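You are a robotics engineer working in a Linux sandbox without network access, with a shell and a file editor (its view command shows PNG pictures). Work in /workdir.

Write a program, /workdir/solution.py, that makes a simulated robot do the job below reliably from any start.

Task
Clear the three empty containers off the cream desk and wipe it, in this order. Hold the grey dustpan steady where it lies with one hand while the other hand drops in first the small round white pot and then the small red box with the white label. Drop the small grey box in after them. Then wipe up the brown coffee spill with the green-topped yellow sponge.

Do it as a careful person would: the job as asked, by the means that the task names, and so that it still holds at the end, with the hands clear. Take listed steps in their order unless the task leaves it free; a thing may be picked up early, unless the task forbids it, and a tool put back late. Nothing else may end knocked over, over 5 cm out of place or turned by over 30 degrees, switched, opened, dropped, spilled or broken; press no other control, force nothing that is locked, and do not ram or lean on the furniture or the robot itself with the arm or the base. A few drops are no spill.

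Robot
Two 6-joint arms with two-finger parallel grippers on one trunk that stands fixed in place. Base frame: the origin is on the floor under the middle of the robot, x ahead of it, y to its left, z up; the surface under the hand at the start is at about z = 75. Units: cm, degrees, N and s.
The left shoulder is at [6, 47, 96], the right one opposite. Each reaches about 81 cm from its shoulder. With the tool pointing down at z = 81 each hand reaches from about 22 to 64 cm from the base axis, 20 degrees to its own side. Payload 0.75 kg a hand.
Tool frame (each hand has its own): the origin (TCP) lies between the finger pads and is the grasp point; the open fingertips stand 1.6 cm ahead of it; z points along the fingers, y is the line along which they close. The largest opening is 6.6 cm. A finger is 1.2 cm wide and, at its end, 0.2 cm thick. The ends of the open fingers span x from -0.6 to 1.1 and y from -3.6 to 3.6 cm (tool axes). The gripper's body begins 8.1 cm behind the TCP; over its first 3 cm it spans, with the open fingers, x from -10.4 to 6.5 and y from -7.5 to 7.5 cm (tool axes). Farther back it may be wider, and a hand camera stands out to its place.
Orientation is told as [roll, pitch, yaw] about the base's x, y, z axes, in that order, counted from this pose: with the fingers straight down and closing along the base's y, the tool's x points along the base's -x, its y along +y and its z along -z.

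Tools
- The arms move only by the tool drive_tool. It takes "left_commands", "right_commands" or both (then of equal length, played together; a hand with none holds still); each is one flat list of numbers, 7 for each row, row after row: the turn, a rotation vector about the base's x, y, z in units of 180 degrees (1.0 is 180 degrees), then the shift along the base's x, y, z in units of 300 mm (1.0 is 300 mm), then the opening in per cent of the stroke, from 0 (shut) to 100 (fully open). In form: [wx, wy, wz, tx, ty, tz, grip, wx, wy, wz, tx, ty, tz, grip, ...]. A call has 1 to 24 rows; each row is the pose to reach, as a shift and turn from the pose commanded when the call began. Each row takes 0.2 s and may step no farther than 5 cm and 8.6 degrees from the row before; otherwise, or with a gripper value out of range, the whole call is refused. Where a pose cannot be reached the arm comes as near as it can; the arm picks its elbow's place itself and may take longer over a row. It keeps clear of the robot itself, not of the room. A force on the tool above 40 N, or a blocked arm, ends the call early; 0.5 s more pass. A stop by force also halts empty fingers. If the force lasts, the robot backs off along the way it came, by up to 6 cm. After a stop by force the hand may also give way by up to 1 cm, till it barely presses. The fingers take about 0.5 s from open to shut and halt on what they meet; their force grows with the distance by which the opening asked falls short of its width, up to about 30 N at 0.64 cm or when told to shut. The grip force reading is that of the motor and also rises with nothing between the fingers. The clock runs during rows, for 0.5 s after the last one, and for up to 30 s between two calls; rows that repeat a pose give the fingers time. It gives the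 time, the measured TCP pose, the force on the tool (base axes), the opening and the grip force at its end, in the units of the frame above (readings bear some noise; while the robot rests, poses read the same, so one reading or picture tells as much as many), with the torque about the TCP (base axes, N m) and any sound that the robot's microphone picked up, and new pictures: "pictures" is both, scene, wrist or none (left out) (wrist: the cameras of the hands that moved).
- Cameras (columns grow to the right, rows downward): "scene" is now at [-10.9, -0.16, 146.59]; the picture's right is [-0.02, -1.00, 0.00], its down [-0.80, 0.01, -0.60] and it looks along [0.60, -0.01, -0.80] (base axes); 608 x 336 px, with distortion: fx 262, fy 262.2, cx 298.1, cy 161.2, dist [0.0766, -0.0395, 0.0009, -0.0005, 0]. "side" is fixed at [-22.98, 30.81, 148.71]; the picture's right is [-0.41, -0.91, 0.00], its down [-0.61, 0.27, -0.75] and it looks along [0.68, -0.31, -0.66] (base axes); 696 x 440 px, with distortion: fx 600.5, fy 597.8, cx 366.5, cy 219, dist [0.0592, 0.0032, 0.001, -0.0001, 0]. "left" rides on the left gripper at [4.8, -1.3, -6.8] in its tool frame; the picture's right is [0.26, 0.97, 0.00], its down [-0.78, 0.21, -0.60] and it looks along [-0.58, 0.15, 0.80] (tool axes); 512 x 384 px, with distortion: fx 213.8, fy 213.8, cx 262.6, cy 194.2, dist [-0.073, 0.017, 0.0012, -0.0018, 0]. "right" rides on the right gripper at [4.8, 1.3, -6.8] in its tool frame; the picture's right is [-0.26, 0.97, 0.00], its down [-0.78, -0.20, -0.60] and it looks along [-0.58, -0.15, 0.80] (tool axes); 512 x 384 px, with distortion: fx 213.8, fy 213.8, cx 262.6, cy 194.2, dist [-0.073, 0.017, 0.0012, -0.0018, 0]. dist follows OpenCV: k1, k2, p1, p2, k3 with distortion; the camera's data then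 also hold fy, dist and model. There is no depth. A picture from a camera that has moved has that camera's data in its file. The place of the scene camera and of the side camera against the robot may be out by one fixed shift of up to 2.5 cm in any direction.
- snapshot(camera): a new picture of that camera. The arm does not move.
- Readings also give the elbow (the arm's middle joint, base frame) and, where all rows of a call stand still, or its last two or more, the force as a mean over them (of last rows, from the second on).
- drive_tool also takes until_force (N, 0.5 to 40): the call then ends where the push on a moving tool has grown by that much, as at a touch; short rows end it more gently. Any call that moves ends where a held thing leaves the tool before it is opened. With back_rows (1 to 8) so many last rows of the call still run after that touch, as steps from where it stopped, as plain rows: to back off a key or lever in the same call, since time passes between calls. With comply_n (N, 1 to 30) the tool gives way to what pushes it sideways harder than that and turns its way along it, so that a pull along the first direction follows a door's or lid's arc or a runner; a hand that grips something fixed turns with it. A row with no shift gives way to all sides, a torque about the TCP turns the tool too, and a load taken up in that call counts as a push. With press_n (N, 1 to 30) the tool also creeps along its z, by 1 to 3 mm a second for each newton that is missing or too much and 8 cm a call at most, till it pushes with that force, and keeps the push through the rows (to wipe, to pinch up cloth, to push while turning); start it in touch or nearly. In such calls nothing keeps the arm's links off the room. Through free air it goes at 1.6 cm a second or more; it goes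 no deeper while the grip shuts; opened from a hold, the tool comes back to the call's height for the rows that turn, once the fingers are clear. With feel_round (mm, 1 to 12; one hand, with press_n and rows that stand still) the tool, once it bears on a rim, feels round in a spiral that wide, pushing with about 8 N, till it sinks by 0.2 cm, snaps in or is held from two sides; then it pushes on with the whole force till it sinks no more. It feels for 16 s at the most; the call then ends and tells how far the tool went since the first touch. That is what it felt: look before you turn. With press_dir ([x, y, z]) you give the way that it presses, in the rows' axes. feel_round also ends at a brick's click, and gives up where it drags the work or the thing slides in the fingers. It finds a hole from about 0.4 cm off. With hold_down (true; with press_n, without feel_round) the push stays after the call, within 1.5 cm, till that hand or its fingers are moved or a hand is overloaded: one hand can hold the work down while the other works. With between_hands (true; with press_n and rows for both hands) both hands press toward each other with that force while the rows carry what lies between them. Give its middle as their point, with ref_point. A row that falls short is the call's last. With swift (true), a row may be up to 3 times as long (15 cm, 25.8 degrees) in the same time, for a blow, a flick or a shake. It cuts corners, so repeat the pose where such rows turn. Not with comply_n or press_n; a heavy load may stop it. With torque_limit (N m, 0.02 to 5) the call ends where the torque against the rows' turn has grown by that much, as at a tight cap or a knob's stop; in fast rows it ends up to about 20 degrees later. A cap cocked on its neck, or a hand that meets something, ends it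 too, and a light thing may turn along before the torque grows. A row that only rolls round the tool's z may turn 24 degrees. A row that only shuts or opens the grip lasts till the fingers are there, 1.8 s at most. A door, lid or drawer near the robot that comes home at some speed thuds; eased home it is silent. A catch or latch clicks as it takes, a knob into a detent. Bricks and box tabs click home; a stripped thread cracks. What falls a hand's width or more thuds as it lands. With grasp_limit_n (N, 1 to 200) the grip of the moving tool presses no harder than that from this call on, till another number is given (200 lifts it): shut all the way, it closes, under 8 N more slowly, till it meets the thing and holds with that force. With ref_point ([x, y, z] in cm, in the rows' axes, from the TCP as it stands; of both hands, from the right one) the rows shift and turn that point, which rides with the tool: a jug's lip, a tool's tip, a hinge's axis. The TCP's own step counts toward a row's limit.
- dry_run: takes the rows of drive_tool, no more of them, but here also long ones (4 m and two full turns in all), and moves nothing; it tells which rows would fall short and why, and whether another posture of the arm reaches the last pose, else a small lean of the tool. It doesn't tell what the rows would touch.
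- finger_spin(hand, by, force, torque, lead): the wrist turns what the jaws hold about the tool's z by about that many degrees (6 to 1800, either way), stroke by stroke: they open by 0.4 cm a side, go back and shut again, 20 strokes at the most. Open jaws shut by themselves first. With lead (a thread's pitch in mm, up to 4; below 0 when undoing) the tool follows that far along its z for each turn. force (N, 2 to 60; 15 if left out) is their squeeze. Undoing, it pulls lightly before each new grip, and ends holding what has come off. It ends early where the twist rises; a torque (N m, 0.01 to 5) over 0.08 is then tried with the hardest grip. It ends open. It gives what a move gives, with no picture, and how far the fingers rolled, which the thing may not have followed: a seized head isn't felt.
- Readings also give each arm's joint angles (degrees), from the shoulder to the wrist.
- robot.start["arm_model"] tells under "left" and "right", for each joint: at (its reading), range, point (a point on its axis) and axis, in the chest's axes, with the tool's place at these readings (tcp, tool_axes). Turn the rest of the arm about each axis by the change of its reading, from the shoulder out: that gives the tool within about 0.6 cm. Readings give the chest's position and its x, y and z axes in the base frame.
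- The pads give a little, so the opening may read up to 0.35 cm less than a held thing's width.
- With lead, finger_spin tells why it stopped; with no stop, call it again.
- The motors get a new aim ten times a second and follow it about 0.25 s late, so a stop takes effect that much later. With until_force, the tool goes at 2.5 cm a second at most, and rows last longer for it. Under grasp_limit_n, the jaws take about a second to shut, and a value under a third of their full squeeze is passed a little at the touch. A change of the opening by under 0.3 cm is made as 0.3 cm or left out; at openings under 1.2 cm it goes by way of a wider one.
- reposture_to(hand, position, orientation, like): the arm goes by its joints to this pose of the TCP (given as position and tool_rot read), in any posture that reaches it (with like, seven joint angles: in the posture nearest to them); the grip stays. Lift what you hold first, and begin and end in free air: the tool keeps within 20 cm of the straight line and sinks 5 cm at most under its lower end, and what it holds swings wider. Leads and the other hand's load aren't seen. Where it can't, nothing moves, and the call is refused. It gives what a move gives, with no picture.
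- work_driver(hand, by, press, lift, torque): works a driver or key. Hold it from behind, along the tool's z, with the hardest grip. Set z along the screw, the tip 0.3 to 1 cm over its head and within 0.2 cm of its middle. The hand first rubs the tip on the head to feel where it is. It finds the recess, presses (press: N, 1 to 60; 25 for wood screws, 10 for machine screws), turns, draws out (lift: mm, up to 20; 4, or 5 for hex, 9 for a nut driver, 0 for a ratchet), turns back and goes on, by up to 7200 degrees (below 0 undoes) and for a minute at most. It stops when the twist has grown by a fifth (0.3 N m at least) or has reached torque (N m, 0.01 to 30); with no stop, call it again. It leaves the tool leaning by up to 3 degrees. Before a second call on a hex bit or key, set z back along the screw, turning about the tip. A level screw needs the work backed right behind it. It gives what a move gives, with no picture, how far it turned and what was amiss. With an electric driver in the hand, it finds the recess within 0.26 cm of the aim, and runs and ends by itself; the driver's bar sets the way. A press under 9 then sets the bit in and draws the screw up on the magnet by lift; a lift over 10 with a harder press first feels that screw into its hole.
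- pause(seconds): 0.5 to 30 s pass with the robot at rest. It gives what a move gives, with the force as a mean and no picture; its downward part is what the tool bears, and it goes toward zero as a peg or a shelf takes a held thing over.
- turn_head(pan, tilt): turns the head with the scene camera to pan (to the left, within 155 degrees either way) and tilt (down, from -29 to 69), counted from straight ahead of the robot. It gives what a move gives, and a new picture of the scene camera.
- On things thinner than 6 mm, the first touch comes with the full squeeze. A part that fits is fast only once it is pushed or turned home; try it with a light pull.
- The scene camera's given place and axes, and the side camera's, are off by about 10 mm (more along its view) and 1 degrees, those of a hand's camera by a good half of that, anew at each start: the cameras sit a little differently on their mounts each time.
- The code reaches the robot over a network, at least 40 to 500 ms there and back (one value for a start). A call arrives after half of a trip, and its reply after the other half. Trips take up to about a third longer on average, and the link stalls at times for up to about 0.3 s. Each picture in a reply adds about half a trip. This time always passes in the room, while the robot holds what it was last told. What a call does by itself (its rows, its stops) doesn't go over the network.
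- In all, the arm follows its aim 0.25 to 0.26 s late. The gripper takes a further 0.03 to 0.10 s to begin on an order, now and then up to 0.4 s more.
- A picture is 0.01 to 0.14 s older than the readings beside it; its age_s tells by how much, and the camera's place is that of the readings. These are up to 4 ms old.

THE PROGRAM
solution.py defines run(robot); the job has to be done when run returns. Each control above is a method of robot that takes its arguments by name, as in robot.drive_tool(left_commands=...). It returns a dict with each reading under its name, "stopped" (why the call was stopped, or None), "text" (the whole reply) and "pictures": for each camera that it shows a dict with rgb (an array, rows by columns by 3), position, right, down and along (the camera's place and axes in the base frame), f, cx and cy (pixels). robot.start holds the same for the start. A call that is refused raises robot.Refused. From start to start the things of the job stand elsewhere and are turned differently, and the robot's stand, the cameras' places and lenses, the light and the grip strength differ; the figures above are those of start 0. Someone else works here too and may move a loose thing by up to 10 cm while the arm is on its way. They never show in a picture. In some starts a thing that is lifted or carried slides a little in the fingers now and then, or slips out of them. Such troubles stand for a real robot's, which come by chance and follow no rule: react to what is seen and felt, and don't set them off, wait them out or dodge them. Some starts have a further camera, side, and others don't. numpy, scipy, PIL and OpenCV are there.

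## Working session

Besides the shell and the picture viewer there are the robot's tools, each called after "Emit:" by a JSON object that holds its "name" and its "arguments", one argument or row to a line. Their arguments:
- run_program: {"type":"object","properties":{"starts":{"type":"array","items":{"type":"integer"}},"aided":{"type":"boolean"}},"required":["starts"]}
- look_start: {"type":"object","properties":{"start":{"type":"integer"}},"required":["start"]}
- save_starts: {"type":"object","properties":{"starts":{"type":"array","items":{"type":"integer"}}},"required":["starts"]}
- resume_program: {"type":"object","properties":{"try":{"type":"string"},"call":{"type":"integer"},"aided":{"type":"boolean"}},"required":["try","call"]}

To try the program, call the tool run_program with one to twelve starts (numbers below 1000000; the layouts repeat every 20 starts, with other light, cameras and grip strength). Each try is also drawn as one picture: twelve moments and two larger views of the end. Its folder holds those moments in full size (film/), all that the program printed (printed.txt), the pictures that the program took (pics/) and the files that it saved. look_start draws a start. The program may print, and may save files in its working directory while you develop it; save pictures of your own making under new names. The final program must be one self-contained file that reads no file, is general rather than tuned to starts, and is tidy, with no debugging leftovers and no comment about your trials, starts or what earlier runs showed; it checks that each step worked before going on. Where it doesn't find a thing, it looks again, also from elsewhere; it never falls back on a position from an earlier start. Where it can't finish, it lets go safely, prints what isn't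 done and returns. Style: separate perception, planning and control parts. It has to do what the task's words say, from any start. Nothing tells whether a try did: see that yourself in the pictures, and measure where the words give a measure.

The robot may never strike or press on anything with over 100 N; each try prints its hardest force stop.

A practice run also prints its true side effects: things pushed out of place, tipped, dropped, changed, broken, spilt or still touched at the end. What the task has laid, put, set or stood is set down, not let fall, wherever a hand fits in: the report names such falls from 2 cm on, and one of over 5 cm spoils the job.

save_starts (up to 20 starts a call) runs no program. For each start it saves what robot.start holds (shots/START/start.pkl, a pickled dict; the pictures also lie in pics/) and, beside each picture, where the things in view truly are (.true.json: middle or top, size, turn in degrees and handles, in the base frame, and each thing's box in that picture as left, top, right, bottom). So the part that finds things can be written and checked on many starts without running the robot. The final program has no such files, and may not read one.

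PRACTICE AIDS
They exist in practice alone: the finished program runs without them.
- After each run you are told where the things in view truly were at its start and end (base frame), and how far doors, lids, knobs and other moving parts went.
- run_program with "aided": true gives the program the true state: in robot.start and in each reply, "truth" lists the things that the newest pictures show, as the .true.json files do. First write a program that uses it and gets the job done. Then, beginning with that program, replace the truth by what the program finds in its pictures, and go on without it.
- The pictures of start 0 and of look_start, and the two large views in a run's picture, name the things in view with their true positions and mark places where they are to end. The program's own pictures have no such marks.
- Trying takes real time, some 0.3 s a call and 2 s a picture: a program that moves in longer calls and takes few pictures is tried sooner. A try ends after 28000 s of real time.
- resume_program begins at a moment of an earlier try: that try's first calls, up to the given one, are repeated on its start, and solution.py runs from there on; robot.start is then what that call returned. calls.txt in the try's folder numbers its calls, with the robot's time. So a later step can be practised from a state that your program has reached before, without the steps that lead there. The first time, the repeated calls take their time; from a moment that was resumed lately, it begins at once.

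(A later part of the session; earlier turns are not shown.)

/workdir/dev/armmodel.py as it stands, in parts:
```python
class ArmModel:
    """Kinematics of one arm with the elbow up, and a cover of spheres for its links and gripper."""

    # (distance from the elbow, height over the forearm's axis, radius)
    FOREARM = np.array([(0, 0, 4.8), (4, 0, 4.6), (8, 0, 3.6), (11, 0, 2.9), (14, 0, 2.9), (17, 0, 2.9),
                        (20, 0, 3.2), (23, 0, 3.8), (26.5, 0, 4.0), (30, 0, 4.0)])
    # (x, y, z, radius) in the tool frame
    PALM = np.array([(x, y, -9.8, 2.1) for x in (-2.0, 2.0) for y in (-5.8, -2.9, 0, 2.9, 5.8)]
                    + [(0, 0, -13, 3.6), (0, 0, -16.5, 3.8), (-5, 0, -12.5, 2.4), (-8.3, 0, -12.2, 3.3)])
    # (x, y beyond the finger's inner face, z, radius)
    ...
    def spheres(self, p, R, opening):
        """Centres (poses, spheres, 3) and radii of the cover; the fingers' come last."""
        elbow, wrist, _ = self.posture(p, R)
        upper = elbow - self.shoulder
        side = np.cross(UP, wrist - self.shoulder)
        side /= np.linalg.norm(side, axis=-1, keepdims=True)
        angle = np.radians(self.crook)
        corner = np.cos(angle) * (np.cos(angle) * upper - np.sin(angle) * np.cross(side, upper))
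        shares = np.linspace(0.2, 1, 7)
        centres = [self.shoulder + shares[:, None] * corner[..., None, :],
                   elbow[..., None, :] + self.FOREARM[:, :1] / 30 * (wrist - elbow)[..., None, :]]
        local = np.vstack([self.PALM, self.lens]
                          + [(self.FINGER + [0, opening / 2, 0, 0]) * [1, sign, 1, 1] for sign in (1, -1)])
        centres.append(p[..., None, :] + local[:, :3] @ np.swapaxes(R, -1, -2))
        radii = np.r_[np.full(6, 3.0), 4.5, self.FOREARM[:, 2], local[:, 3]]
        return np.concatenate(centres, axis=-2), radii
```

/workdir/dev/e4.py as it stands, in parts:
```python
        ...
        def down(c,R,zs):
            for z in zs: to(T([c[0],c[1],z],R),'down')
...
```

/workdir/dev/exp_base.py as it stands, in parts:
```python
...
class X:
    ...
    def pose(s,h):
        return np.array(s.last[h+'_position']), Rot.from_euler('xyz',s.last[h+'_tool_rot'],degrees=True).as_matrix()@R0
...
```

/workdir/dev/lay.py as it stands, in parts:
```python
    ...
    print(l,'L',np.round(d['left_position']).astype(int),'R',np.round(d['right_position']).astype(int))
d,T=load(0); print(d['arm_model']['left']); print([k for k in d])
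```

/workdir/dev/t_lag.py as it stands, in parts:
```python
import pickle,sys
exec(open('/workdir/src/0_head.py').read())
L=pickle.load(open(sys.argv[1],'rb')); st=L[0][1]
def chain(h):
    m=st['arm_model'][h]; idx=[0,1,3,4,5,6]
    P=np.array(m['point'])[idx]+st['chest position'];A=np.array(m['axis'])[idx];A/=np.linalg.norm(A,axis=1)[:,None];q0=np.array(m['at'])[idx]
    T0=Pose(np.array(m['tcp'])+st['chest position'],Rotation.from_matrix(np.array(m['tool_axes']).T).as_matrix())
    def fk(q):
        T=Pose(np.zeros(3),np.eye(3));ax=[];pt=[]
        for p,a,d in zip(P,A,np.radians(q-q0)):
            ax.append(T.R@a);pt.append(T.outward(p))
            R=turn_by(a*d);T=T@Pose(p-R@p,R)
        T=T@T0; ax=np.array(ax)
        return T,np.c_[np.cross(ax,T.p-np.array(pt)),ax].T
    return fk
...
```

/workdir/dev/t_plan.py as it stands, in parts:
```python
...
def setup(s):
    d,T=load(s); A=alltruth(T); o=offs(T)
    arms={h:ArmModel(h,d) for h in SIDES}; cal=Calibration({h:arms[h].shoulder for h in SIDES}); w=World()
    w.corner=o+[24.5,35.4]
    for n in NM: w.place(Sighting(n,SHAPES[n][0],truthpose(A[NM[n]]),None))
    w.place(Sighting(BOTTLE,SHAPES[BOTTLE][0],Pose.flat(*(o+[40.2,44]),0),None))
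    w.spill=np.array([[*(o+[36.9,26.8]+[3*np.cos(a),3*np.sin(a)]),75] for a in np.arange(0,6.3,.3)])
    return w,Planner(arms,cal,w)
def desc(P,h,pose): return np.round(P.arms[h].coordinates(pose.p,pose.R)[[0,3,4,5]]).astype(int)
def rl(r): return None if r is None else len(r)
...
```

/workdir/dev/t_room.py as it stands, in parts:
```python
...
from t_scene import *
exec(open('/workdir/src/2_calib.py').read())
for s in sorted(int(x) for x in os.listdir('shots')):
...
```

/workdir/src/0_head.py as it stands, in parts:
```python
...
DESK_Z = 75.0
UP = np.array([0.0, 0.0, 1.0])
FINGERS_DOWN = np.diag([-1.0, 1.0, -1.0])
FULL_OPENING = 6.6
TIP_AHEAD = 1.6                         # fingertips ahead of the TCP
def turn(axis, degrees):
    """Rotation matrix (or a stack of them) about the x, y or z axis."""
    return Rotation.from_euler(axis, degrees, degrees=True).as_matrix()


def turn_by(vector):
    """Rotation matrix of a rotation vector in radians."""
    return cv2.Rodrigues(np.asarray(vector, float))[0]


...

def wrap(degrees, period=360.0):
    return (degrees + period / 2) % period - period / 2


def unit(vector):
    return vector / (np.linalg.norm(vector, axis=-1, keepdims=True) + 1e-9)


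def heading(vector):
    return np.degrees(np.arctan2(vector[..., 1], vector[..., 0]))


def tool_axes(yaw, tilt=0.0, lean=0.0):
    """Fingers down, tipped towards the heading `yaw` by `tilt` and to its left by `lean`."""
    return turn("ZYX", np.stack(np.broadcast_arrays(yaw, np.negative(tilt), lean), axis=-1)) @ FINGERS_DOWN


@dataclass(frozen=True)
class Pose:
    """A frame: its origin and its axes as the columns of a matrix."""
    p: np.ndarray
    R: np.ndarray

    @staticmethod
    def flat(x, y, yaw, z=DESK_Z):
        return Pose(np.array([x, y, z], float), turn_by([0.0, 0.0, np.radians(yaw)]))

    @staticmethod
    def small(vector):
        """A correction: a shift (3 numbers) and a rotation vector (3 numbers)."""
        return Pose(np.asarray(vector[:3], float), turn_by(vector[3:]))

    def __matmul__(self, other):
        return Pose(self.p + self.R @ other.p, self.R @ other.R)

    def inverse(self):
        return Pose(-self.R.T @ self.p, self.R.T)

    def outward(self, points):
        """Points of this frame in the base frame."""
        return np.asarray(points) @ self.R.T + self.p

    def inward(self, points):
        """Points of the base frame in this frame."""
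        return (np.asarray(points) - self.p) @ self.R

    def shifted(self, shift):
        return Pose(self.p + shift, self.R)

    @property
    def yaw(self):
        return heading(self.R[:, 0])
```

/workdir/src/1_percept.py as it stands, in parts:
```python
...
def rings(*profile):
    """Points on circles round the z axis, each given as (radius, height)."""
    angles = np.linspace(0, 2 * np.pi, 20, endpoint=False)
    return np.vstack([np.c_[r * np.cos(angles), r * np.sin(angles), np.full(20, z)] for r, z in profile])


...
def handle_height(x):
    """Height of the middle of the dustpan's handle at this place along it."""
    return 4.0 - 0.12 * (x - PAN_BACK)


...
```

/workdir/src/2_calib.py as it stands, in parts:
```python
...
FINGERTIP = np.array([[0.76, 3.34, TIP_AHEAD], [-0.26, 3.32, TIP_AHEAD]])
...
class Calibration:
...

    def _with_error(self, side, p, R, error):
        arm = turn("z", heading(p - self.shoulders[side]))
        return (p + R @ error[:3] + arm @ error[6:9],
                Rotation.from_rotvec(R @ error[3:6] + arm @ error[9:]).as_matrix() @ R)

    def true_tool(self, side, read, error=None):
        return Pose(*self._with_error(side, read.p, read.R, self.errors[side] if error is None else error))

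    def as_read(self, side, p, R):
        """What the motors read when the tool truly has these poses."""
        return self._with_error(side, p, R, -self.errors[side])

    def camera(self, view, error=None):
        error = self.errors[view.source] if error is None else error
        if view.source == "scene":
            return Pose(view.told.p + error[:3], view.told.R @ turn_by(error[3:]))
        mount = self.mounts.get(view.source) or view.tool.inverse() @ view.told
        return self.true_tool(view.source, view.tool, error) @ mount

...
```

Emit:
{"name": "run_program", "arguments": {
  "starts": [5],
  "aided": true
}}

```text
start 5: the program ran to its end; ended at 4 s after 23 calls; force stops 0; side effects: sponge was laid on the spill, not wiped over it; picture: runs/008_start5/film.png
truly, at the start (base frame, cm): dustpan middle [37.3, -16.6, 78.2], turned 169.0 degrees; tablet pot middle [41.1, 11.1, 77.5], turned -72.0 degrees; spare parts box middle [22.9, 8.1, 75.9], turned 103.0 degrees; washer box middle [52.4, 3.4, 76.0], turned -106.0 degrees; sponge middle [50.8, 12.9, 76.6]; alcohol spray bottle trigger middle [34.7, 30.5, 94.5], turned to -0.0 degrees (shut 0.0, open 20.0); alcohol spray bottle middle [35.2, 33.5, 87.0], turned 80.0 degrees; degasser power switch middle [30.0, 44.9, 104.9], turned to -7.0 degrees (shut -7.0, open 7.0); short stack detector power switch middle [30.0, 44.0, 91.8], turned to -7.0 degrees (shut -7.0, open 7.0); short stack detector zero key middle [30.3, 48.0, 93.6], slid to -0.0 (shut 0.0, open 0.3); short stack detector lamp key middle [30.3, 48.0, 91.4], slid to -0.0 (shut 0.0, open 0.3); printer power switch middle [61.1, -0.5, 119.8], turned to 7.0 degrees (shut -7.0, open 7.0); short stack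 pump power switch middle [30.0, 44.0, 78.2], turned to -7.0 degrees (shut -7.0, open 7.0); short stack pump test key middle [30.3, 48.0, 80.0], slid to -0.0 (shut 0.0, open 0.3); printer paper tray middle [70.3, 11.5, 117.4], slid to 0.0 (shut 0.0, open 17.0); short stack pump run key middle [30.3, 48.0, 77.8], slid to -0.0 (shut 0.0, open 0.3)
truly, at the end (base frame, cm): dustpan middle [37.3, -16.6, 78.2], turned 169.0 degrees; tablet pot middle [41.1, 11.1, 77.5], turned -72.0 degrees; spare parts box middle [22.9, 8.1, 75.9], turned 103.0 degrees; washer box middle [52.4, 3.4, 76.0], turned -106.0 degrees; sponge middle [50.8, 12.9, 76.6]; alcohol spray bottle trigger middle [34.7, 30.5, 94.5], turned to -0.0 degrees (shut 0.0, open 20.0); alcohol spray bottle middle [35.2, 33.5, 87.0], turned 80.0 degrees; degasser power switch middle [30.0, 44.9, 104.9], turned to -7.0 degrees (shut -7.0, open 7.0); short stack detector power switch middle [30.0, 44.0, 91.8], turned to -7.0 degrees (shut -7.0, open 7.0); short stack detector zero key middle [30.3, 48.0, 93.6], slid to -0.0 (shut 0.0, open 0.3); short stack detector lamp key middle [30.3, 48.0, 91.4], slid to -0.0 (shut 0.0, open 0.3); printer power switch middle [61.1, -0.5, 119.8], turned to 7.0 degrees (shut -7.0, open 7.0); short stack pump power switch middle [30.0, 44.0, 78.2], turned to -7.0 degrees (shut -7.0, open 7.0); short stack pump test key middle [30.3, 48.0, 80.0], slid to -0.0 (shut 0.0, open 0.3); printer paper tray middle [70.3, 11.5, 117.4], slid to 0.0 (shut 0.0, open 17.0); short stack pump run key middle [30.3, 48.0, 77.8], slid to -0.0 (shut 0.0, open 0.3)
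truly, parts that move: alcohol spray bottle trigger turns from 0 (shut) to 20 (open) degrees: -0 at the start, -0 to -0 on the way, -0 at the end; degasser power switch turns from -7 (shut) to 7 (open) degrees: -7 at the start, -7 to -7 on the way, -7 at the end; short stack detector power switch turns from -7 (shut) to 7 (open) degrees: -7 at the start, -7 to -7 on the way, -7 at the end; short stack detector zero key slides from 0 (shut) to 3 (open) mm: -0 at the start, -0 to -0 on the way, -0 at the end; short stack detector lamp key slides from 0 (shut) to 3 (open) mm: -0 at the start, -0 to -0 on the way, -0 at the end; printer power switch turns from -7 (shut) to 7 (open) degrees: 7 at the start, 7 to 7 on the way, 7 at the end; short stack pump power switch turns from -7 (shut) to 7 (open) degrees: -7 at the start, -7 to -7 on the way, -7 at the end; short stack pump test key slides from 0 (shut) to 3 (open) mm: -0 at the start, -0 to -0 on the way, -0 at the end
103.0, 'tilt': 0, 'foot_top_z': [75.0, 76.8]}, {'name': 'washer box', 'centre': [52.4, 3.4, 76.0], 'size': [4.0, 5.0, 2.0], 'yaw': -106.0, 'tilt': 0, 'foot_top_z': [75.0, 77.0]}, {'name': 'sponge', 'centre': [50.8, 12.9, 76.6], 'corners': [[54.9, 16.4, 77.9], [49.1, 18.0, 75.3], [46.7, 9.4, 75.3], [52.5, 7.8, 76.7]], 'top_z': 78.2}, {'name': 'alcohol spray bottle trigger', 'centre': [34.7, 30.5, 94.5], 'handles': [[34.6, 29.8, 94.0]], 'moves': 'turns', 'axis': [0.98, -0.17, 0.0], 'pivot': [34.7, 30.9, 96.8], 'now': -0.0, 'shut_open': [0.0, 20.0]}, {'name': 'alcohol spray bottle', 'centre': [35.2, 33.5, 87.0], 'size': [9.9, 7.5, 24.0], 'yaw': 80.0, 'tilt': 0, 'foot_top_z': [75.0, 99.0]}, {'name': 'degasser power switch', 'centre': [30.0, 44.9, 104.9], 'handles': [[29.7, 44.9, 104.2]], 'moves': 'turns', 'axis':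 [0.0, -1.0, 0.0], 'pivot': [30.2, 44.9, 104.9], 'now': -7.0, 'shut_open': [-7.0, 7.0]}, {'name': 'short stack detector power switch', 'centre': [30.0, 44.0, 91.8], 'handles': [[29.7, 44.0, 91.1]], 'moves': 'turns', 'axis': [0.0, -1.0, 0.0], 'pivot': [30.2, 44.0, 91.8], 'now': -7.0, 'shut_open': [-7.0, 7.0]}, {'name': 'short stack detector zero key', 'centre': [30.3, 48.0, 93.6], 'handles': [[30.0, 48.0, 93.6]], 'moves': 'slides', 'axis': [1.0, 0.0, 0.0], 'now': -0.0, 'shut_open': [0.0, 0.3]}, {'name': 'short stack detector lamp key', 'centre': [30.3, 48.0, 91.4], 'handles': [[30.0, 48.0, 91.4]], 'moves': 'slides', 'axis': [1.0, 0.0, 0.0], 'now': -0.0, 'shut_open': [0.0, 0.3]}, {'name': 'printer power switch', 'centre': [61.1, -0.5, 119.8], 'handles': [[61.0, -0.5, 119.0]], 'moves': 'turns', 'axis': [0.0, -1.0, 0.0], 'pivot': [61.3, -0.5, 119.8], 'now': 7.0, 'shut_open': [-7.0, 7.0]}, {'name': 'short stack pump power switch', 'centre': [30.0, 44.0, 78.2], 'handles': [[29.7, 44.0, 77.5]], 'moves': 'turns', 'axis': [0.0, -1.0, 0.0], 'pivot': [30.2, 44.0, 78.2], 'now': -7.0, 'shut_open': [-7.0, 7.0]}, {'name': 'short stack pump test key', 'centre': [30.3, 48.0, 80.0], 'handles': [[30.0, 48.0, 80.0]], 'moves': 'slides', 'axis': [1.0, 0.0, 0.0], 'now': -0.0, 'shut_open': [0.0, 0.3]}, {'name': 'printer paper tray', 'centre': [70.3, 11.5, 117.4], 'handles': [[60.7, 11.5, 119.1]], 'moves': 'slides', 'axis': [-1.0, 0.0, 0.0], 'now': 0.0, 'shut_open': [0.0, 17.0]}, {'name': 'short stack pump run key', 'centre': [30.3, 48.0, 77.8], 'handles': [[30.0, 48.0, 77.8]], 'moves': 'slides', 'axis': [1.0, 0.0, 0.0], 'now': -0.0, 'shut_open': [0.0, 0.3]}], 'pictures': {}}
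```

```bash
cd /workdir; cut -c1-150 runs/008_start5/printed.txt
```

```text
left 0 0 0 76.9 100 x limit (np.float64(20.6), "robot's body")
left -77 0 0 76.9 100 x limit (np.float64(24.1), "robot's body")
left -77 0 0 76.9 70 x limit (np.float64(24.1), "robot's body")
left -77 22 0 76.9 100 x limit (np.float64(24.5), "robot's body")
left -77 22 0 76.9 70 x limit (np.float64(24.5), "robot's body")
left -77 0 -10 77.2 100 x limit (np.float64(23.3), "robot's body")
left -77 0 -10 77.2 70 x limit (np.float64(23.3), "robot's body")
left -77 0 -20 77.4 100 x limit (np.float64(22.2), "robot's body")
left -77 0 -20 77.4 70 x limit (np.float64(22.2), "robot's body")
left -90 0 0 76.9 100 x limit (np.float64(23.8), "robot's body")
left -90 0 0 79 100 x limit (np.float64(23.5), "robot's body")
left -90 0 0 81 100 x limit (np.float64(22.7), "robot's body")
left -90 0 0 83 100 x limit (np.float64(21.7), "robot's body")
left -90 0 0 85 100 x limit every row is in reach
left -90 0 0 87 100 x limit every row is in reach
left 0 30 0 76.9 100 x limit (np.float64(27.6), "robot's body")
left 0 30 0 80 100 x limit (np.float64(22.3), "robot's body")
left 0 30 0 84 100 x limit (np.float64(18.1), "robot's body")
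right 0 0 0 80 100 x limit (np.float64(19.5), "robot's body")
right 0 15 0 80 100 x limit (np.float64(20.4), "robot's body")
right 0 30 0 80 100 x limit (np.float64(22.3), "robot's body")
right 0 45 0 80 100 x limit (np.float64(28.4), "robot's body")
right 90 0 0 76.9 100 x limit (np.float64(23.8), "robot's body")
{'stopped': None, 'text': "right hand would fall short: row 11, 12, 13, 14, 15, 16, 17, 18, 19, 20, 21 (row 11: the arm would meet the robot's body; s
```

```bash
cd /workdir; python - <<'E'
h=open('src/0_head.py').read()
a=h.index('@dataclass(frozen=True)\nclass Pose')
h=h[:a]+'''@dataclass(frozen=True)
class Pose:
    """A frame, or a stack of frames: the origin, and the axes as the columns of a matrix."""
    p: np.ndarray
    R: np.ndarray

    @staticmethod
    def flat(x, y, yaw, z=DESK_Z):
        return Pose(np.array([x, y, z], float), turn_by([0.0, 0.0, np.radians(yaw)]))

    @staticmethod
    def small(vector):
        """A correction: a shift (3 numbers) and a rotation vector (3 numbers)."""
        return Pose(np.asarray(vector[:3], float), turn_by(vector[3:]))

    @staticmethod
    def stack(poses):
        """Poses, or equally long stacks of them, side by side along a new last axis."""
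        return Pose(np.stack([pose.p for pose in poses], axis=-2), np.stack([pose.R for pose in poses], axis=-3))

    def __getitem__(self, index):
        return Pose(self.p[index], self.R[index])

    def __len__(self):
        return len(self.p)

    def __matmul__(self, other):
        return Pose(self.p + rotated(self.R, other.p), self.R @ other.R)

    def inverse(self):
        back = np.swapaxes(self.R, -1, -2)
        return Pose(-rotated(back, self.p), back)

    def outward(self, points):
        """Points of this frame in the base frame; a stack gives all of them for each frame."""
        origin = self.p if self.p.ndim == 1 else self.p[..., None, :]
        return np.asarray(points) @ np.swapaxes(self.R, -1, -2) + origin

    def inward(self, points):
        """Points of the base frame in this frame."""
        return (np.asarray(points) - self.p) @ self.R

    def shifted(self, shift):
        return Pose(self.p + shift, self.R)

    @property
    def yaw(self):
        return heading(self.R[..., 0])

'''
h=h.replace('''def wrap(degrees''','''def rotated(R, vectors):
    return (R @ np.asarray(vectors)[..., None])[..., 0]


def columns(*values):
    """Numbers, or arrays of them, as the parts of vectors."""
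    return np.stack(np.broadcast_arrays(*values), axis=-1).astype(float)


def wrap(degrees''')
h=h.replace('np.stack(np.broadcast_arrays(yaw, np.negative(tilt), lean), axis=-1)','columns(yaw, -tilt, lean)')
open('src/0_head.py','w').write(h)
c=open('src/2_calib.py').read()
a=c.index('    def _with_error'); b=c.index('    def camera(self')
c=c[:a]+'''    def true_tool(self, side, read, error=None):
        error = self.errors[side] if error is None else error
        arm = turn("z", heading(read.p - self.shoulders[side]))
        return Pose(read.p + read.R @ error[:3] + arm @ error[6:9],
                    Rotation.from_rotvec(read.R @ error[3:6] + arm @ error[9:]).as_matrix() @ read.R)

    def as_read(self, side, tool):
        """What the motors read when the tool truly has this pose."""
        return self.true_tool(side, tool, -self.errors[side])

'''+c[b:]
c=c.replace("mount = self.mounts.get(view.source) or view.tool.inverse() @ view.told","mount = self.mounts.get(view.source, view.tool.inverse() @ view.told)")
open('src/2_calib.py','w').write(c)
E
cat > src/4_plan.py <<'E'


# ======================================================================================
# Planning
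# ======================================================================================

SIDES = ("left", "right")
OTHER = dict(zip(SIDES, SIDES[::-1]))
LOOK_DISTANCES = (9.0, 4.5)             # how far short of a grip the hand stops to look
CARRY_LIFT = 9.0
TRAVEL_SAG = 2.0                        # how far the soft arm may hang below a route
FINGER_PLAY = 1.5                       # a thing's width plus this is the least useful opening
ARMS_APART = 2.0


class ArmModel:
    """Kinematics of one arm with the elbow up, and a cover of spheres for its links and gripper."""

    # (distance from the elbow, radius)
    FOREARM = np.array([(0, 5.3), (4, 4.6), (8, 3.6), (11, 2.9), (14, 2.9), (17, 2.9), (20, 3.2),
                        (23, 4.0), (26.5, 4.2), (30, 4.0)])
    # (x, y, z, radius) in the tool frame
    PALM = np.array([(x, y, -9.8, 2.1) for x in (-2.0, 2.0) for y in (-5.6, -2.8, 0, 2.8, 5.6)]
                    + [(0, 0, -13, 3.6), (0, 0, -16.5, 3.8), (-5, 0, -12.3, 2.4), (-8.6, 0, -11.3, 3.4)])
    # (x, y beyond the finger's inner face, z, radius)
    FINGER = np.array([(0.25, 0.1, 1.15, 0.5), (0.25, 0.25, 0.3, 0.7), (0.15, 0.45, -0.8, 0.95),
                       (0.1, 0.75, -2.3, 1.3), (0, 1.1, -4.2, 1.7), (0, 1.2, -6.5, 1.9)])

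    def __init__(self, side, start):
        model = start["arm_model"][side]
        points = np.array(model["point"]) + start["chest position"]
        self.side, self.shoulder = side, points[1]
        self.upper, self.fore = np.linalg.norm(points[3] - points[1]), np.linalg.norm(points[5] - points[3])
        self.hand = np.linalg.norm(np.array(model["tcp"]) - model["point"][5])
        rise, outward = points[3] - points[1], unit((points[5] - points[1])[:2])
        self.crook = np.degrees(np.arctan2(rise[:2] @ outward, rise[2])) - model["at"][1]
        self.lowest_rise = 90 - self.crook - model["range"][1][1]
        y = -1.3 if side == "left" else 1.3
        self.camera = np.array([(4.9, y, -7.2, 1.6), (4.3, y, -9.8, 2.2)])

    def _joints(self, tools):
        """Elbows, wrists, and the upper arm's rise in radians."""
        wrist = tools.p - self.hand * tools.R[..., 2]
        span = wrist - self.shoulder
        length = np.linalg.norm(span, axis=-1)
        cosine = (self.upper ** 2 + length ** 2 - self.fore ** 2) / (2 * self.upper * length)
        rise = np.arcsin(span[..., 2] / length) + np.arccos(cosine.clip(-1, 1))
        upper = np.cos(rise)[..., None] * unit(span * [1, 1, 0]) + np.sin(rise)[..., None] * UP
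        return self.shoulder + self.upper * upper, wrist, rise

    def slack(self, tools):
        """How far each pose is from the end of the arm's range: cm of reach, or eights of degrees."""
        elbow, wrist, rise = self._joints(tools)
        span, forearm = wrist - self.shoulder, unit(wrist - elbow)
        hinge = unit(np.cross(forearm, tools.R[..., 2]))

        def angle(a, b):
            return np.degrees(np.arccos((a * b).sum(axis=-1).clip(-1, 1)))

        pitch = angle(forearm, tools.R[..., 2])
        spare = [np.degrees(rise) - self.lowest_rise, pitch - 12, 124 - pitch,
                 100 - angle(hinge, unit(np.cross(UP, span))), 160 - angle(hinge, tools.R[..., 1])]
        return np.min([self.upper + self.fore - 0.3 - np.linalg.norm(span, axis=-1),
                       np.linalg.norm(span[..., :2], axis=-1) - 12, np.min(spare, axis=0) / 8], axis=0)

    def spheres(self, tools, opening):
        """Centres (poses, spheres, 3) and radii of the cover; the fingers' come last."""
        elbow, wrist, _ = self._joints(tools)
        upper, side = elbow - self.shoulder, unit(np.cross(UP, wrist - self.shoulder))
        crook = np.radians(self.crook)
        bend = np.cos(crook) * (np.cos(crook) * upper - np.sin(crook) * np.cross(side, upper))
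        spread = (np.asarray(opening)[..., None] / 2 * tools.R[..., 1])[..., None, :]
        rigid = np.vstack([self.PALM, self.camera])
        centres = [self.shoulder + np.linspace(0.2, 1, 7)[:, None] * bend[..., None, :],
                   elbow[..., None, :] + self.FOREARM[:, :1] / 30 * (wrist - elbow)[..., None, :],
                   tools.outward(rigid[:, :3]),
                   *(tools.outward(self.FINGER[:, :3] * [1, sign, 1]) + sign * spread for sign in (1, -1))]
        radii = np.r_[np.full(6, 3.0), 5.0, self.FOREARM[:, 1], rigid[:, 3], self.FINGER[:, 3], self.FINGER[:, 3]]
        return np.concatenate(centres, axis=-2), radii

    def coordinates(self, tools):
        """Poses as distance and bearing from the shoulder, height, yaw from that bearing, tilt, lean."""
        reach = tools.p - self.shoulder
        yaw, pitch, lean = Rotation.from_matrix(tools.R @ FINGERS_DOWN).as_euler("ZYX", True).T
        return columns(np.linalg.norm(reach[..., :2], axis=-1), heading(reach), tools.p[..., 2],
                       wrap(yaw - heading(reach)), -pitch, lean)

    def poses(self, coordinates):
        distance, bearing, z, yaw, tilt, lean = np.asarray(coordinates, float).T
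        place = rotated(turn("z", bearing), columns(distance, 0, z)) + self.shoulder * [1, 1, 0]
        return Pose(place, tool_axes(bearing + yaw, tilt, lean))

    def strain(self, tools):
        """A cost for postures far from the one in which the hand works best."""
        _, _, _, yaw, tilt, lean = self.coordinates(tools).T
        return (yaw / 70) ** 2 + 2 * (yaw / 100) ** 6 + ((tilt - 8) / 28) ** 2 + (lean / 30) ** 2


def sphere_gaps(centres, radii, other_centres, other_radii):
    """For each of many covers of spheres, the gap to one other cover."""
    apart = (cdist(centres.reshape(-1, 3), other_centres) - other_radii).min(axis=1)
    return (apart.reshape(centres.shape[:-1]) - radii).min(axis=-1)


def crowding(gaps, comfortable=2.0):
    """A cost that grows as a gap closes, and is infinite once it has."""
    return np.where(gaps > 0, 3.0 * (1 - gaps / comfortable).clip(0) ** 2, np.inf)


@dataclass(frozen=True)
class Solid:
    """A box to keep `margin` away from; `rounding` widens it into an upright cylinder."""
    pose: Pose
    half: np.ndarray
    margin: float
    rounding: float = 0.0

    @staticmethod
    def spanning(frame, xs, ys, zs, margin, rounding=0.0):
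        spans = np.array([xs, ys, zs], float)
        middle = Pose(frame.outward(spans.mean(axis=1)), frame.R)
        return Solid(middle, np.ptp(spans, axis=1) / 2, margin, rounding)

    def distance(self, points):
        x, y, z = np.moveaxis(abs(self.pose.inward(points)) - self.half, -1, 0)
        level = np.hypot(x.clip(0), y.clip(0)) + np.maximum(x, y).clip(max=0) - self.rounding
        return np.hypot(level.clip(0), z.clip(0)) + np.maximum(level, z).clip(max=0) - self.margin

    def gaps(self, centres, radii):
        """For each of many covers of spheres, the gap to this solid; those far off aren't looked into."""
        middles, spread = centres.mean(axis=0), np.linalg.norm(np.ptp(centres, axis=0), axis=-1)
        near = self.distance(middles) - radii - spread < 6
        return (self.distance(centres[:, near]) - radii[near]).min(axis=1, initial=6.0)


# Fixed furniture as x, y and z spans, measured from the desk's near left corner.
FURNITURE = {
    "instruments": ((9, 70), (17, 70), (0, 33)),
    "tray on the instruments": ((22, 70), (17, 70), (33, 40)),
    "keyboard": ((45.5, 58), (-41, -3), (0, 1.8)),
    "shelf post": ((42.5, 45), (-46, -43.5), (0, 55)),
    "mouse": ((41, 52), (-57, -50), (0, 4)),
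    "computer": ((25.3, 66), (-79, -62.4), (0, 35.3)),
    "shelf": ((39.5, 70), (-61, 15), (38.5, 65)),
}
ROBOT_TABLE = Solid.spanning(Pose.flat(0, 0, 0), (-40, 17.5), (-70, 70), (-20, 8.3), 0.0)


def solids_of(name, shape, frame):
    length, width, height = shape.size
    if name == BOTTLE:
        return [Solid.spanning(frame, (0, 0), (0, 0), zs, 1.0, radius)
                for zs, radius in (((0, 12), 3.75), ((12, 18), 2.8), ((18, 24), 5.0))]
    if name == PAN:
        slope = np.degrees(np.arctan2(PAN_WALL_HEIGHT, PAN_LIP - PAN_WALL_KINK))
        taper = frame @ Pose(np.array([PAN_WALL_KINK, 0, PAN_WALL_HEIGHT]), turn("y", slope))
        walls = [Solid.spanning(frame, (PAN_BACK, PAN_BACK + 1.3), (-PAN_HALF_WIDTH, PAN_HALF_WIDTH),
                                (0, PAN_WALL_HEIGHT), 0.4)]
        for sign in (1, -1):
            ys = (sign * (PAN_HALF_WIDTH - 0.3), sign * PAN_HALF_WIDTH)
            walls += [Solid.spanning(frame, (PAN_BACK, PAN_WALL_KINK), ys, (0, PAN_WALL_HEIGHT), 0.4),
                      Solid.spanning(taper, (0, 16.8), ys, (-5, 0), 0.4)]
        return walls + [Solid.spanning(frame, (-PAN_LIP, PAN_BACK), (-1.1, 1.1), (3.1, 6.3), 0.3)]
    if not shape.period:
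        return [Solid.spanning(frame, (0, 0), (0, 0), (0, height), 0.3, width / 2)]
    return [Solid.spanning(frame, (-length / 2, length / 2), (-width / 2, width / 2), (0, height), 0.3)]


def underside(shape):
    """Points round the rim of a shape's bottom."""
    length, width, _ = shape.size
    if not shape.period:
        return rings((width / 2, 0))[::2]
    xs, ys = (np.linspace(-side / 2, side / 2, int(side / 1.8) + 2) for side in (length, width))
    return np.array([(x, y, 0) for x in xs for y in ys if x in xs[[0, -1]] or y in ys[[0, -1]]])


class Space:
    """The free space round one arm."""

    def __init__(self, arm, calibration, solids, other_arm=None):
        self.arm, self.calibration, self.solids, self.other_arm = arm, calibration, solids, other_arm

    def slack(self, tools):
        return self.arm.slack(self.calibration.as_read(self.arm.side, tools))

    def cover(self, tools, opening, load=None):
        """The spheres of the arm and of the points (tool frame) that it carries."""
        centres, radii = self.arm.spheres(tools, opening)
        if load is None:
            return centres, radii
        return np.concatenate([centres, tools.outward(load)], axis=1), np.r_[radii, np.full(load.shape[-2], 0.2)]

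    def gaps(self, tools, opening, load=None):
        """For each pose, the room (cm) that is left: in reach, over the desk, to each obstacle."""
        read = self.calibration.as_read(self.arm.side, tools)
        as_read, own = self.arm.spheres(read, FULL_OPENING)
        centres, radii = self.cover(tools, opening, load)
        hand, palm = slice(12, len(own)), slice(12, len(own) - 2 * len(self.arm.FINGER))
        gaps = [self.arm.slack(read), (centres[:, palm, 2] - radii[palm]).min(axis=1) - DESK_Z - 0.7,
                2 * np.minimum(*(ROBOT_TABLE.gaps(c[:, hand], own[hand]) for c in (centres, as_read)))]
        gaps += [solid.gaps(centres, radii) for solid in self.solids]
        if self.other_arm is not None:
            gaps.append(sphere_gaps(centres, radii, *self.other_arm) - ARMS_APART)
        return np.stack(gaps, axis=1)

    def costs(self, paths, opening, load=None):
        """For a stack of paths: how cramped and awkward each is; infinite where it can't be taken."""
        costs = np.full(len(paths), np.inf)
        reached = self.slack(paths[:, -1]) > 0
        if reached.any():
            paths, opening = paths[reached], np.broadcast_to(opening, len(reached))[reached]
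            load = load[reached] if np.ndim(load) == 3 else load
            gaps = np.min([self.gaps(paths[:, k], opening, load) for k in range(paths.p.shape[1])], axis=0)
            costs[reached] = crowding(gaps).sum(axis=1) + self.arm.strain(paths[:, -1])
        return costs

    def route(self, start, goal, opening, load=None):
        """Closely spaced poses from start to goal that keep clear even if the arm sags; or None."""
        ends = np.array([self.arm.coordinates(start), self.arm.coordinates(goal)])
        per_step = np.array([2.5, 2.5, 2.5, 5.0, 5.0, 5.0])
        lifts = [np.outer(ends[:, 2].max() + extra - ends[:, 2], [0, 0, 1, 0, 0, 0]) for extra in (0, 3, 6, 10)]
        swerves = np.random.default_rng(0).uniform([-18, -14, 0, 0, -15, 0], [3, 14, 22, 0, 15, 0], (240, 2, 6))
        for detour in [0.0, *lifts, *(swerves * np.linspace(0.2, 1, len(swerves))[:, None, None])]:
            corners = [ends[0], *(ends + detour), ends[1]]
            legs = [np.linspace(a, b, int(np.ceil(abs((b - a) / per_step).max())) + 1)[1:]
                    for a, b in zip(corners, corners[1:])]
            tools = self.arm.poses(np.vstack([ends[0], *legs]))
            gaps = np.minimum(*(self.gaps(tools.shifted(-sag * UP), opening, load) for sag in (0, TRAVEL_SAG)))
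            wanted = np.r_[0.0, 0.0, np.full(gaps.shape[1] - 2, 1.0)]
            for end in (0, -1):
                away = np.linalg.norm(tools.p - tools.p[end], axis=1)[:, None]
                wanted = np.minimum(wanted, gaps[end] - 0.3 + 0.15 * away)
            if (gaps >= wanted).all():
                return tools
        return None


# ---- Ways to grip ----------------------------------------------------------------------

@dataclass(frozen=True)
class Grasp:
    """A way to grip a thing, or a stack of ways."""
    path: Pose                          # tool poses in the thing's frame: two to look from, then to the grip
    held: Pose                          # the thing in the tool frame, once the fingers have squared it up
    width: np.ndarray                   # the opening then
    opening: np.ndarray                 # the opening on the way in
    cost: np.ndarray

    @staticmethod
    def entering(poses, squared, width, opening, cost):
        back = unit(UP - poses[0].R[..., 2])
        path = Pose.stack([poses[0].shifted(distance * back) for distance in LOOK_DISTANCES] + poses)
        return Grasp(path, squared.inverse(), *columns(width, opening, cost).T)

    def __getitem__(self, index):
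        return Grasp(self.path[index], self.held[index], self.width[index], self.opening[index], self.cost[index])

    def __len__(self):
        return len(self.cost)


def now_and_then(rng, count, chance, low, high):
    """Random numbers, most of them zero."""
    return rng.uniform(low, high, count) * (rng.random(count) < chance)


def container_grasps(shape, rng, count=1500):
    """Grips across a container's sides, with the fingertips just clear of the desk."""
    length, width, height = shape.size
    tilt = rng.uniform(-12, 52, count)
    skew, lean, along, across = (now_and_then(rng, count, chance * bool(shape.period), -most, most)
                                 for chance, most in ((0.4, 16), (0.2, 20), (0.4, 1.0), (0.15, 1.0)))
    quarter = rng.integers(4, size=count) if length < 5.3 else 2 * rng.integers(2, size=count)
    yaw = 90.0 * quarter if shape.period else rng.uniform(0, 360, count)
    side, extent = np.where(quarter % 2, length, width), np.where(quarter % 2, width, length)
    along, across = along * (extent / 2 - 1.3).clip(0), across * (FULL_OPENING - 1.2 - side) / 2
    narrow = (rng.random(count) < 0.3) & (side < 4.2) & (across == 0)

    def tool(yaw_turned, leaning, sideways, opening):
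        R = turn("z", yaw_turned) @ turn("x", leaning) @ tool_axes(0, tilt)
        p = rotated(turn("z", yaw), columns(along, sideways, 0)) - R @ [0.25, 0, TIP_AHEAD - min(1.4, 0.45 * height)]
        lowest = (R[:, 2] @ (FINGERTIP * [1, 0, 1]).T).min(axis=1) - abs(R[:, 2, 1]) * opening / 2
        p[:, 2] = max(0.35, height - 3.4) - lowest
        return Pose(p, R)

    opening = np.where(narrow | (abs(lean) > 8) & (across == 0), side + FINGER_PLAY, FULL_OPENING).clip(max=FULL_OPENING)
    cost = (abs(skew) / 7 + abs(lean) / 5 + 0.7 * abs(along) + 2 * abs(across) + (side - 4.2).clip(0)
            + 1.2 * (opening < FULL_OPENING))
    return Grasp.entering([tool(yaw + skew, lean, across, opening)], tool(yaw, 0 * lean, 0, 0), side, opening, cost)


def handle_grasps():
    x, yaw, tilt, lean = np.array(list(itertools.product(
        (-8.5, -11.5, -14.5), (0, 180), (-25, -12, 0, 15, 30, 45), (-40, -25, -12, 0, 12, 25, 40)))).T
    R = turn("z", yaw) @ turn("x", lean) @ tool_axes(0, tilt)
    tools = Pose(columns(x, 0, handle_height(x)) - R @ [0.2, 0, 0], R)
    return Grasp.entering([tools], tools, 2.2, FULL_OPENING, ((x + 11) / 5) ** 2 + (lean / 25) ** 2)


def sponge_grasps(shape):
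    """The sponge is all but as wide as the open hand. So one finger goes down beside it first,
    the hand leaning, and nudges it along while the hand rights itself and the other finger comes down."""
    _, width, height = shape.size
    yaw, side, tilt, rest = np.array(list(itertools.product((0, 180), (1, -1), (0, 10, 20, 32), (0, 6)))).T

    def tool(out, z, lean):
        R = turn("z", yaw) @ turn("x", -side * np.maximum(lean, rest)) @ tool_axes(0, tilt)
        tip = rotated(turn("z", yaw), columns(np.tan(np.radians(tilt)), side * (width / 2 + out), z - rest / 20))
        return Pose(tip - rotated(R, columns(0.25, side * FULL_OPENING / 2, TIP_AHEAD)), R)

    bite = height - 0.9
    poses = [tool(*step) for step in ((0.7, bite, 15), (0.1, bite, 15), (-0.4, bite, 15), (-0.6, bite, 12),
                                      (-0.8, bite, 9), (-1.0, bite, 6), (-1.15, bite - 0.1, 3),
                                      (-1.25, bite - 0.3, 0), (-1.25, 1.2, 0))]
    return Grasp.entering(poses, tool((FULL_OPENING - width) / 2, 1.2, 0), width, FULL_OPENING, rest / 4)


@dataclass(frozen=True)
class Transfer:
    """A way to get a container into the dustpan, or a stack of ways."""
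    grasp: Grasp
    spot: Pose                          # the container as it is let go, in the dustpan's frame
    cost: np.ndarray

    def __getitem__(self, index):
        return Transfer(self.grasp[index], self.spot[index], self.cost[index])

    def __len__(self):
        return len(self.cost)

    def release(self, pan):
        return pan @ self.spot @ self.grasp.held.inverse()


@dataclass(frozen=True)
class Plan:
    """Which hand moves the next container and how; and how the other hand holds the dustpan."""
    picker: str
    transfer: Transfer
    hold: Grasp = None                  # None: the other hand stays as it is
    hold_late: bool = False             # there's room for the hold only once the container is lifted
    cost: float = 0.0


class Planner:
    """Chooses where to look from, how to grip, and where to let go."""

    def __init__(self, arms, calibration, world):
        self.arms, self.calibration, self.world = arms, calibration, world
        self.rng = np.random.default_rng(0)

    def space(self, side, other_tool=None, without=()):
        """The room for an arm, the other arm's tool being at a pose, with some things left out."""
        world, solids = self.world, []
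        if world.corner is not None:
            solids += [Solid.spanning(Pose.flat(*world.corner, 0), *spans, 1.5) for spans in FURNITURE.values()]
        for name, thing in world.things.items():
            if name not in without:
                solids += solids_of(name, thing.shape, thing.pose)
            elif name == PAN:
                solids += solids_of(name, thing.shape, thing.pose)[:-1]
        other = None if other_tool is None else self.arms[OTHER[side]].spheres(other_tool, 4.0)
        return Space(self.arms[side], self.calibration, solids, other)

    def parking(self, side):
        """High up and drawn in, out of the head camera's way."""
        return self.arms[side].poses((19, -50, 113, 0, 0, 0) if side == "left" else (22, 32, 112, 0, 0, 0))

    @staticmethod
    def viewpoint(space, point, distance, twist=0.0):
        """A tool pose whose camera has a point in clear view, about `distance` ahead of the TCP."""
        yaw, tilt, angle, farther = np.array(list(itertools.product(
            range(-60, 61, 15), (-12, 0, 15, 30, 45), (12, 20, 32), (0, 3, 6)))).T
        R = tool_axes(heading(point - space.arm.shoulder) + yaw, tilt)
        rays = rotated(turn("y", -angle), columns(0, 0, distance + farther + 7))
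        tools = Pose(point - rotated(R, space.arm.camera[0, :3] + rays), R)
        costs = space.costs(Pose.stack([tools.shifted(-(TRAVEL_SAG + 2) * UP), tools]), FULL_OPENING)
        costs += ((yaw - twist) / 20) ** 2 + ((angle - 12) / 12) ** 2 + farther / 3
        return tools[costs.argmin()] if np.isfinite(costs.min()) else None

    @staticmethod
    def rated(space, thing, grasps):
        """The possible ones among some grasps, with their full cost, the best first."""
        paths = thing.pose @ grasps.path
        stops = [paths[:, -1].shifted(CARRY_LIFT * UP)] + [paths[:, k] for k in range(paths.p.shape[1])]
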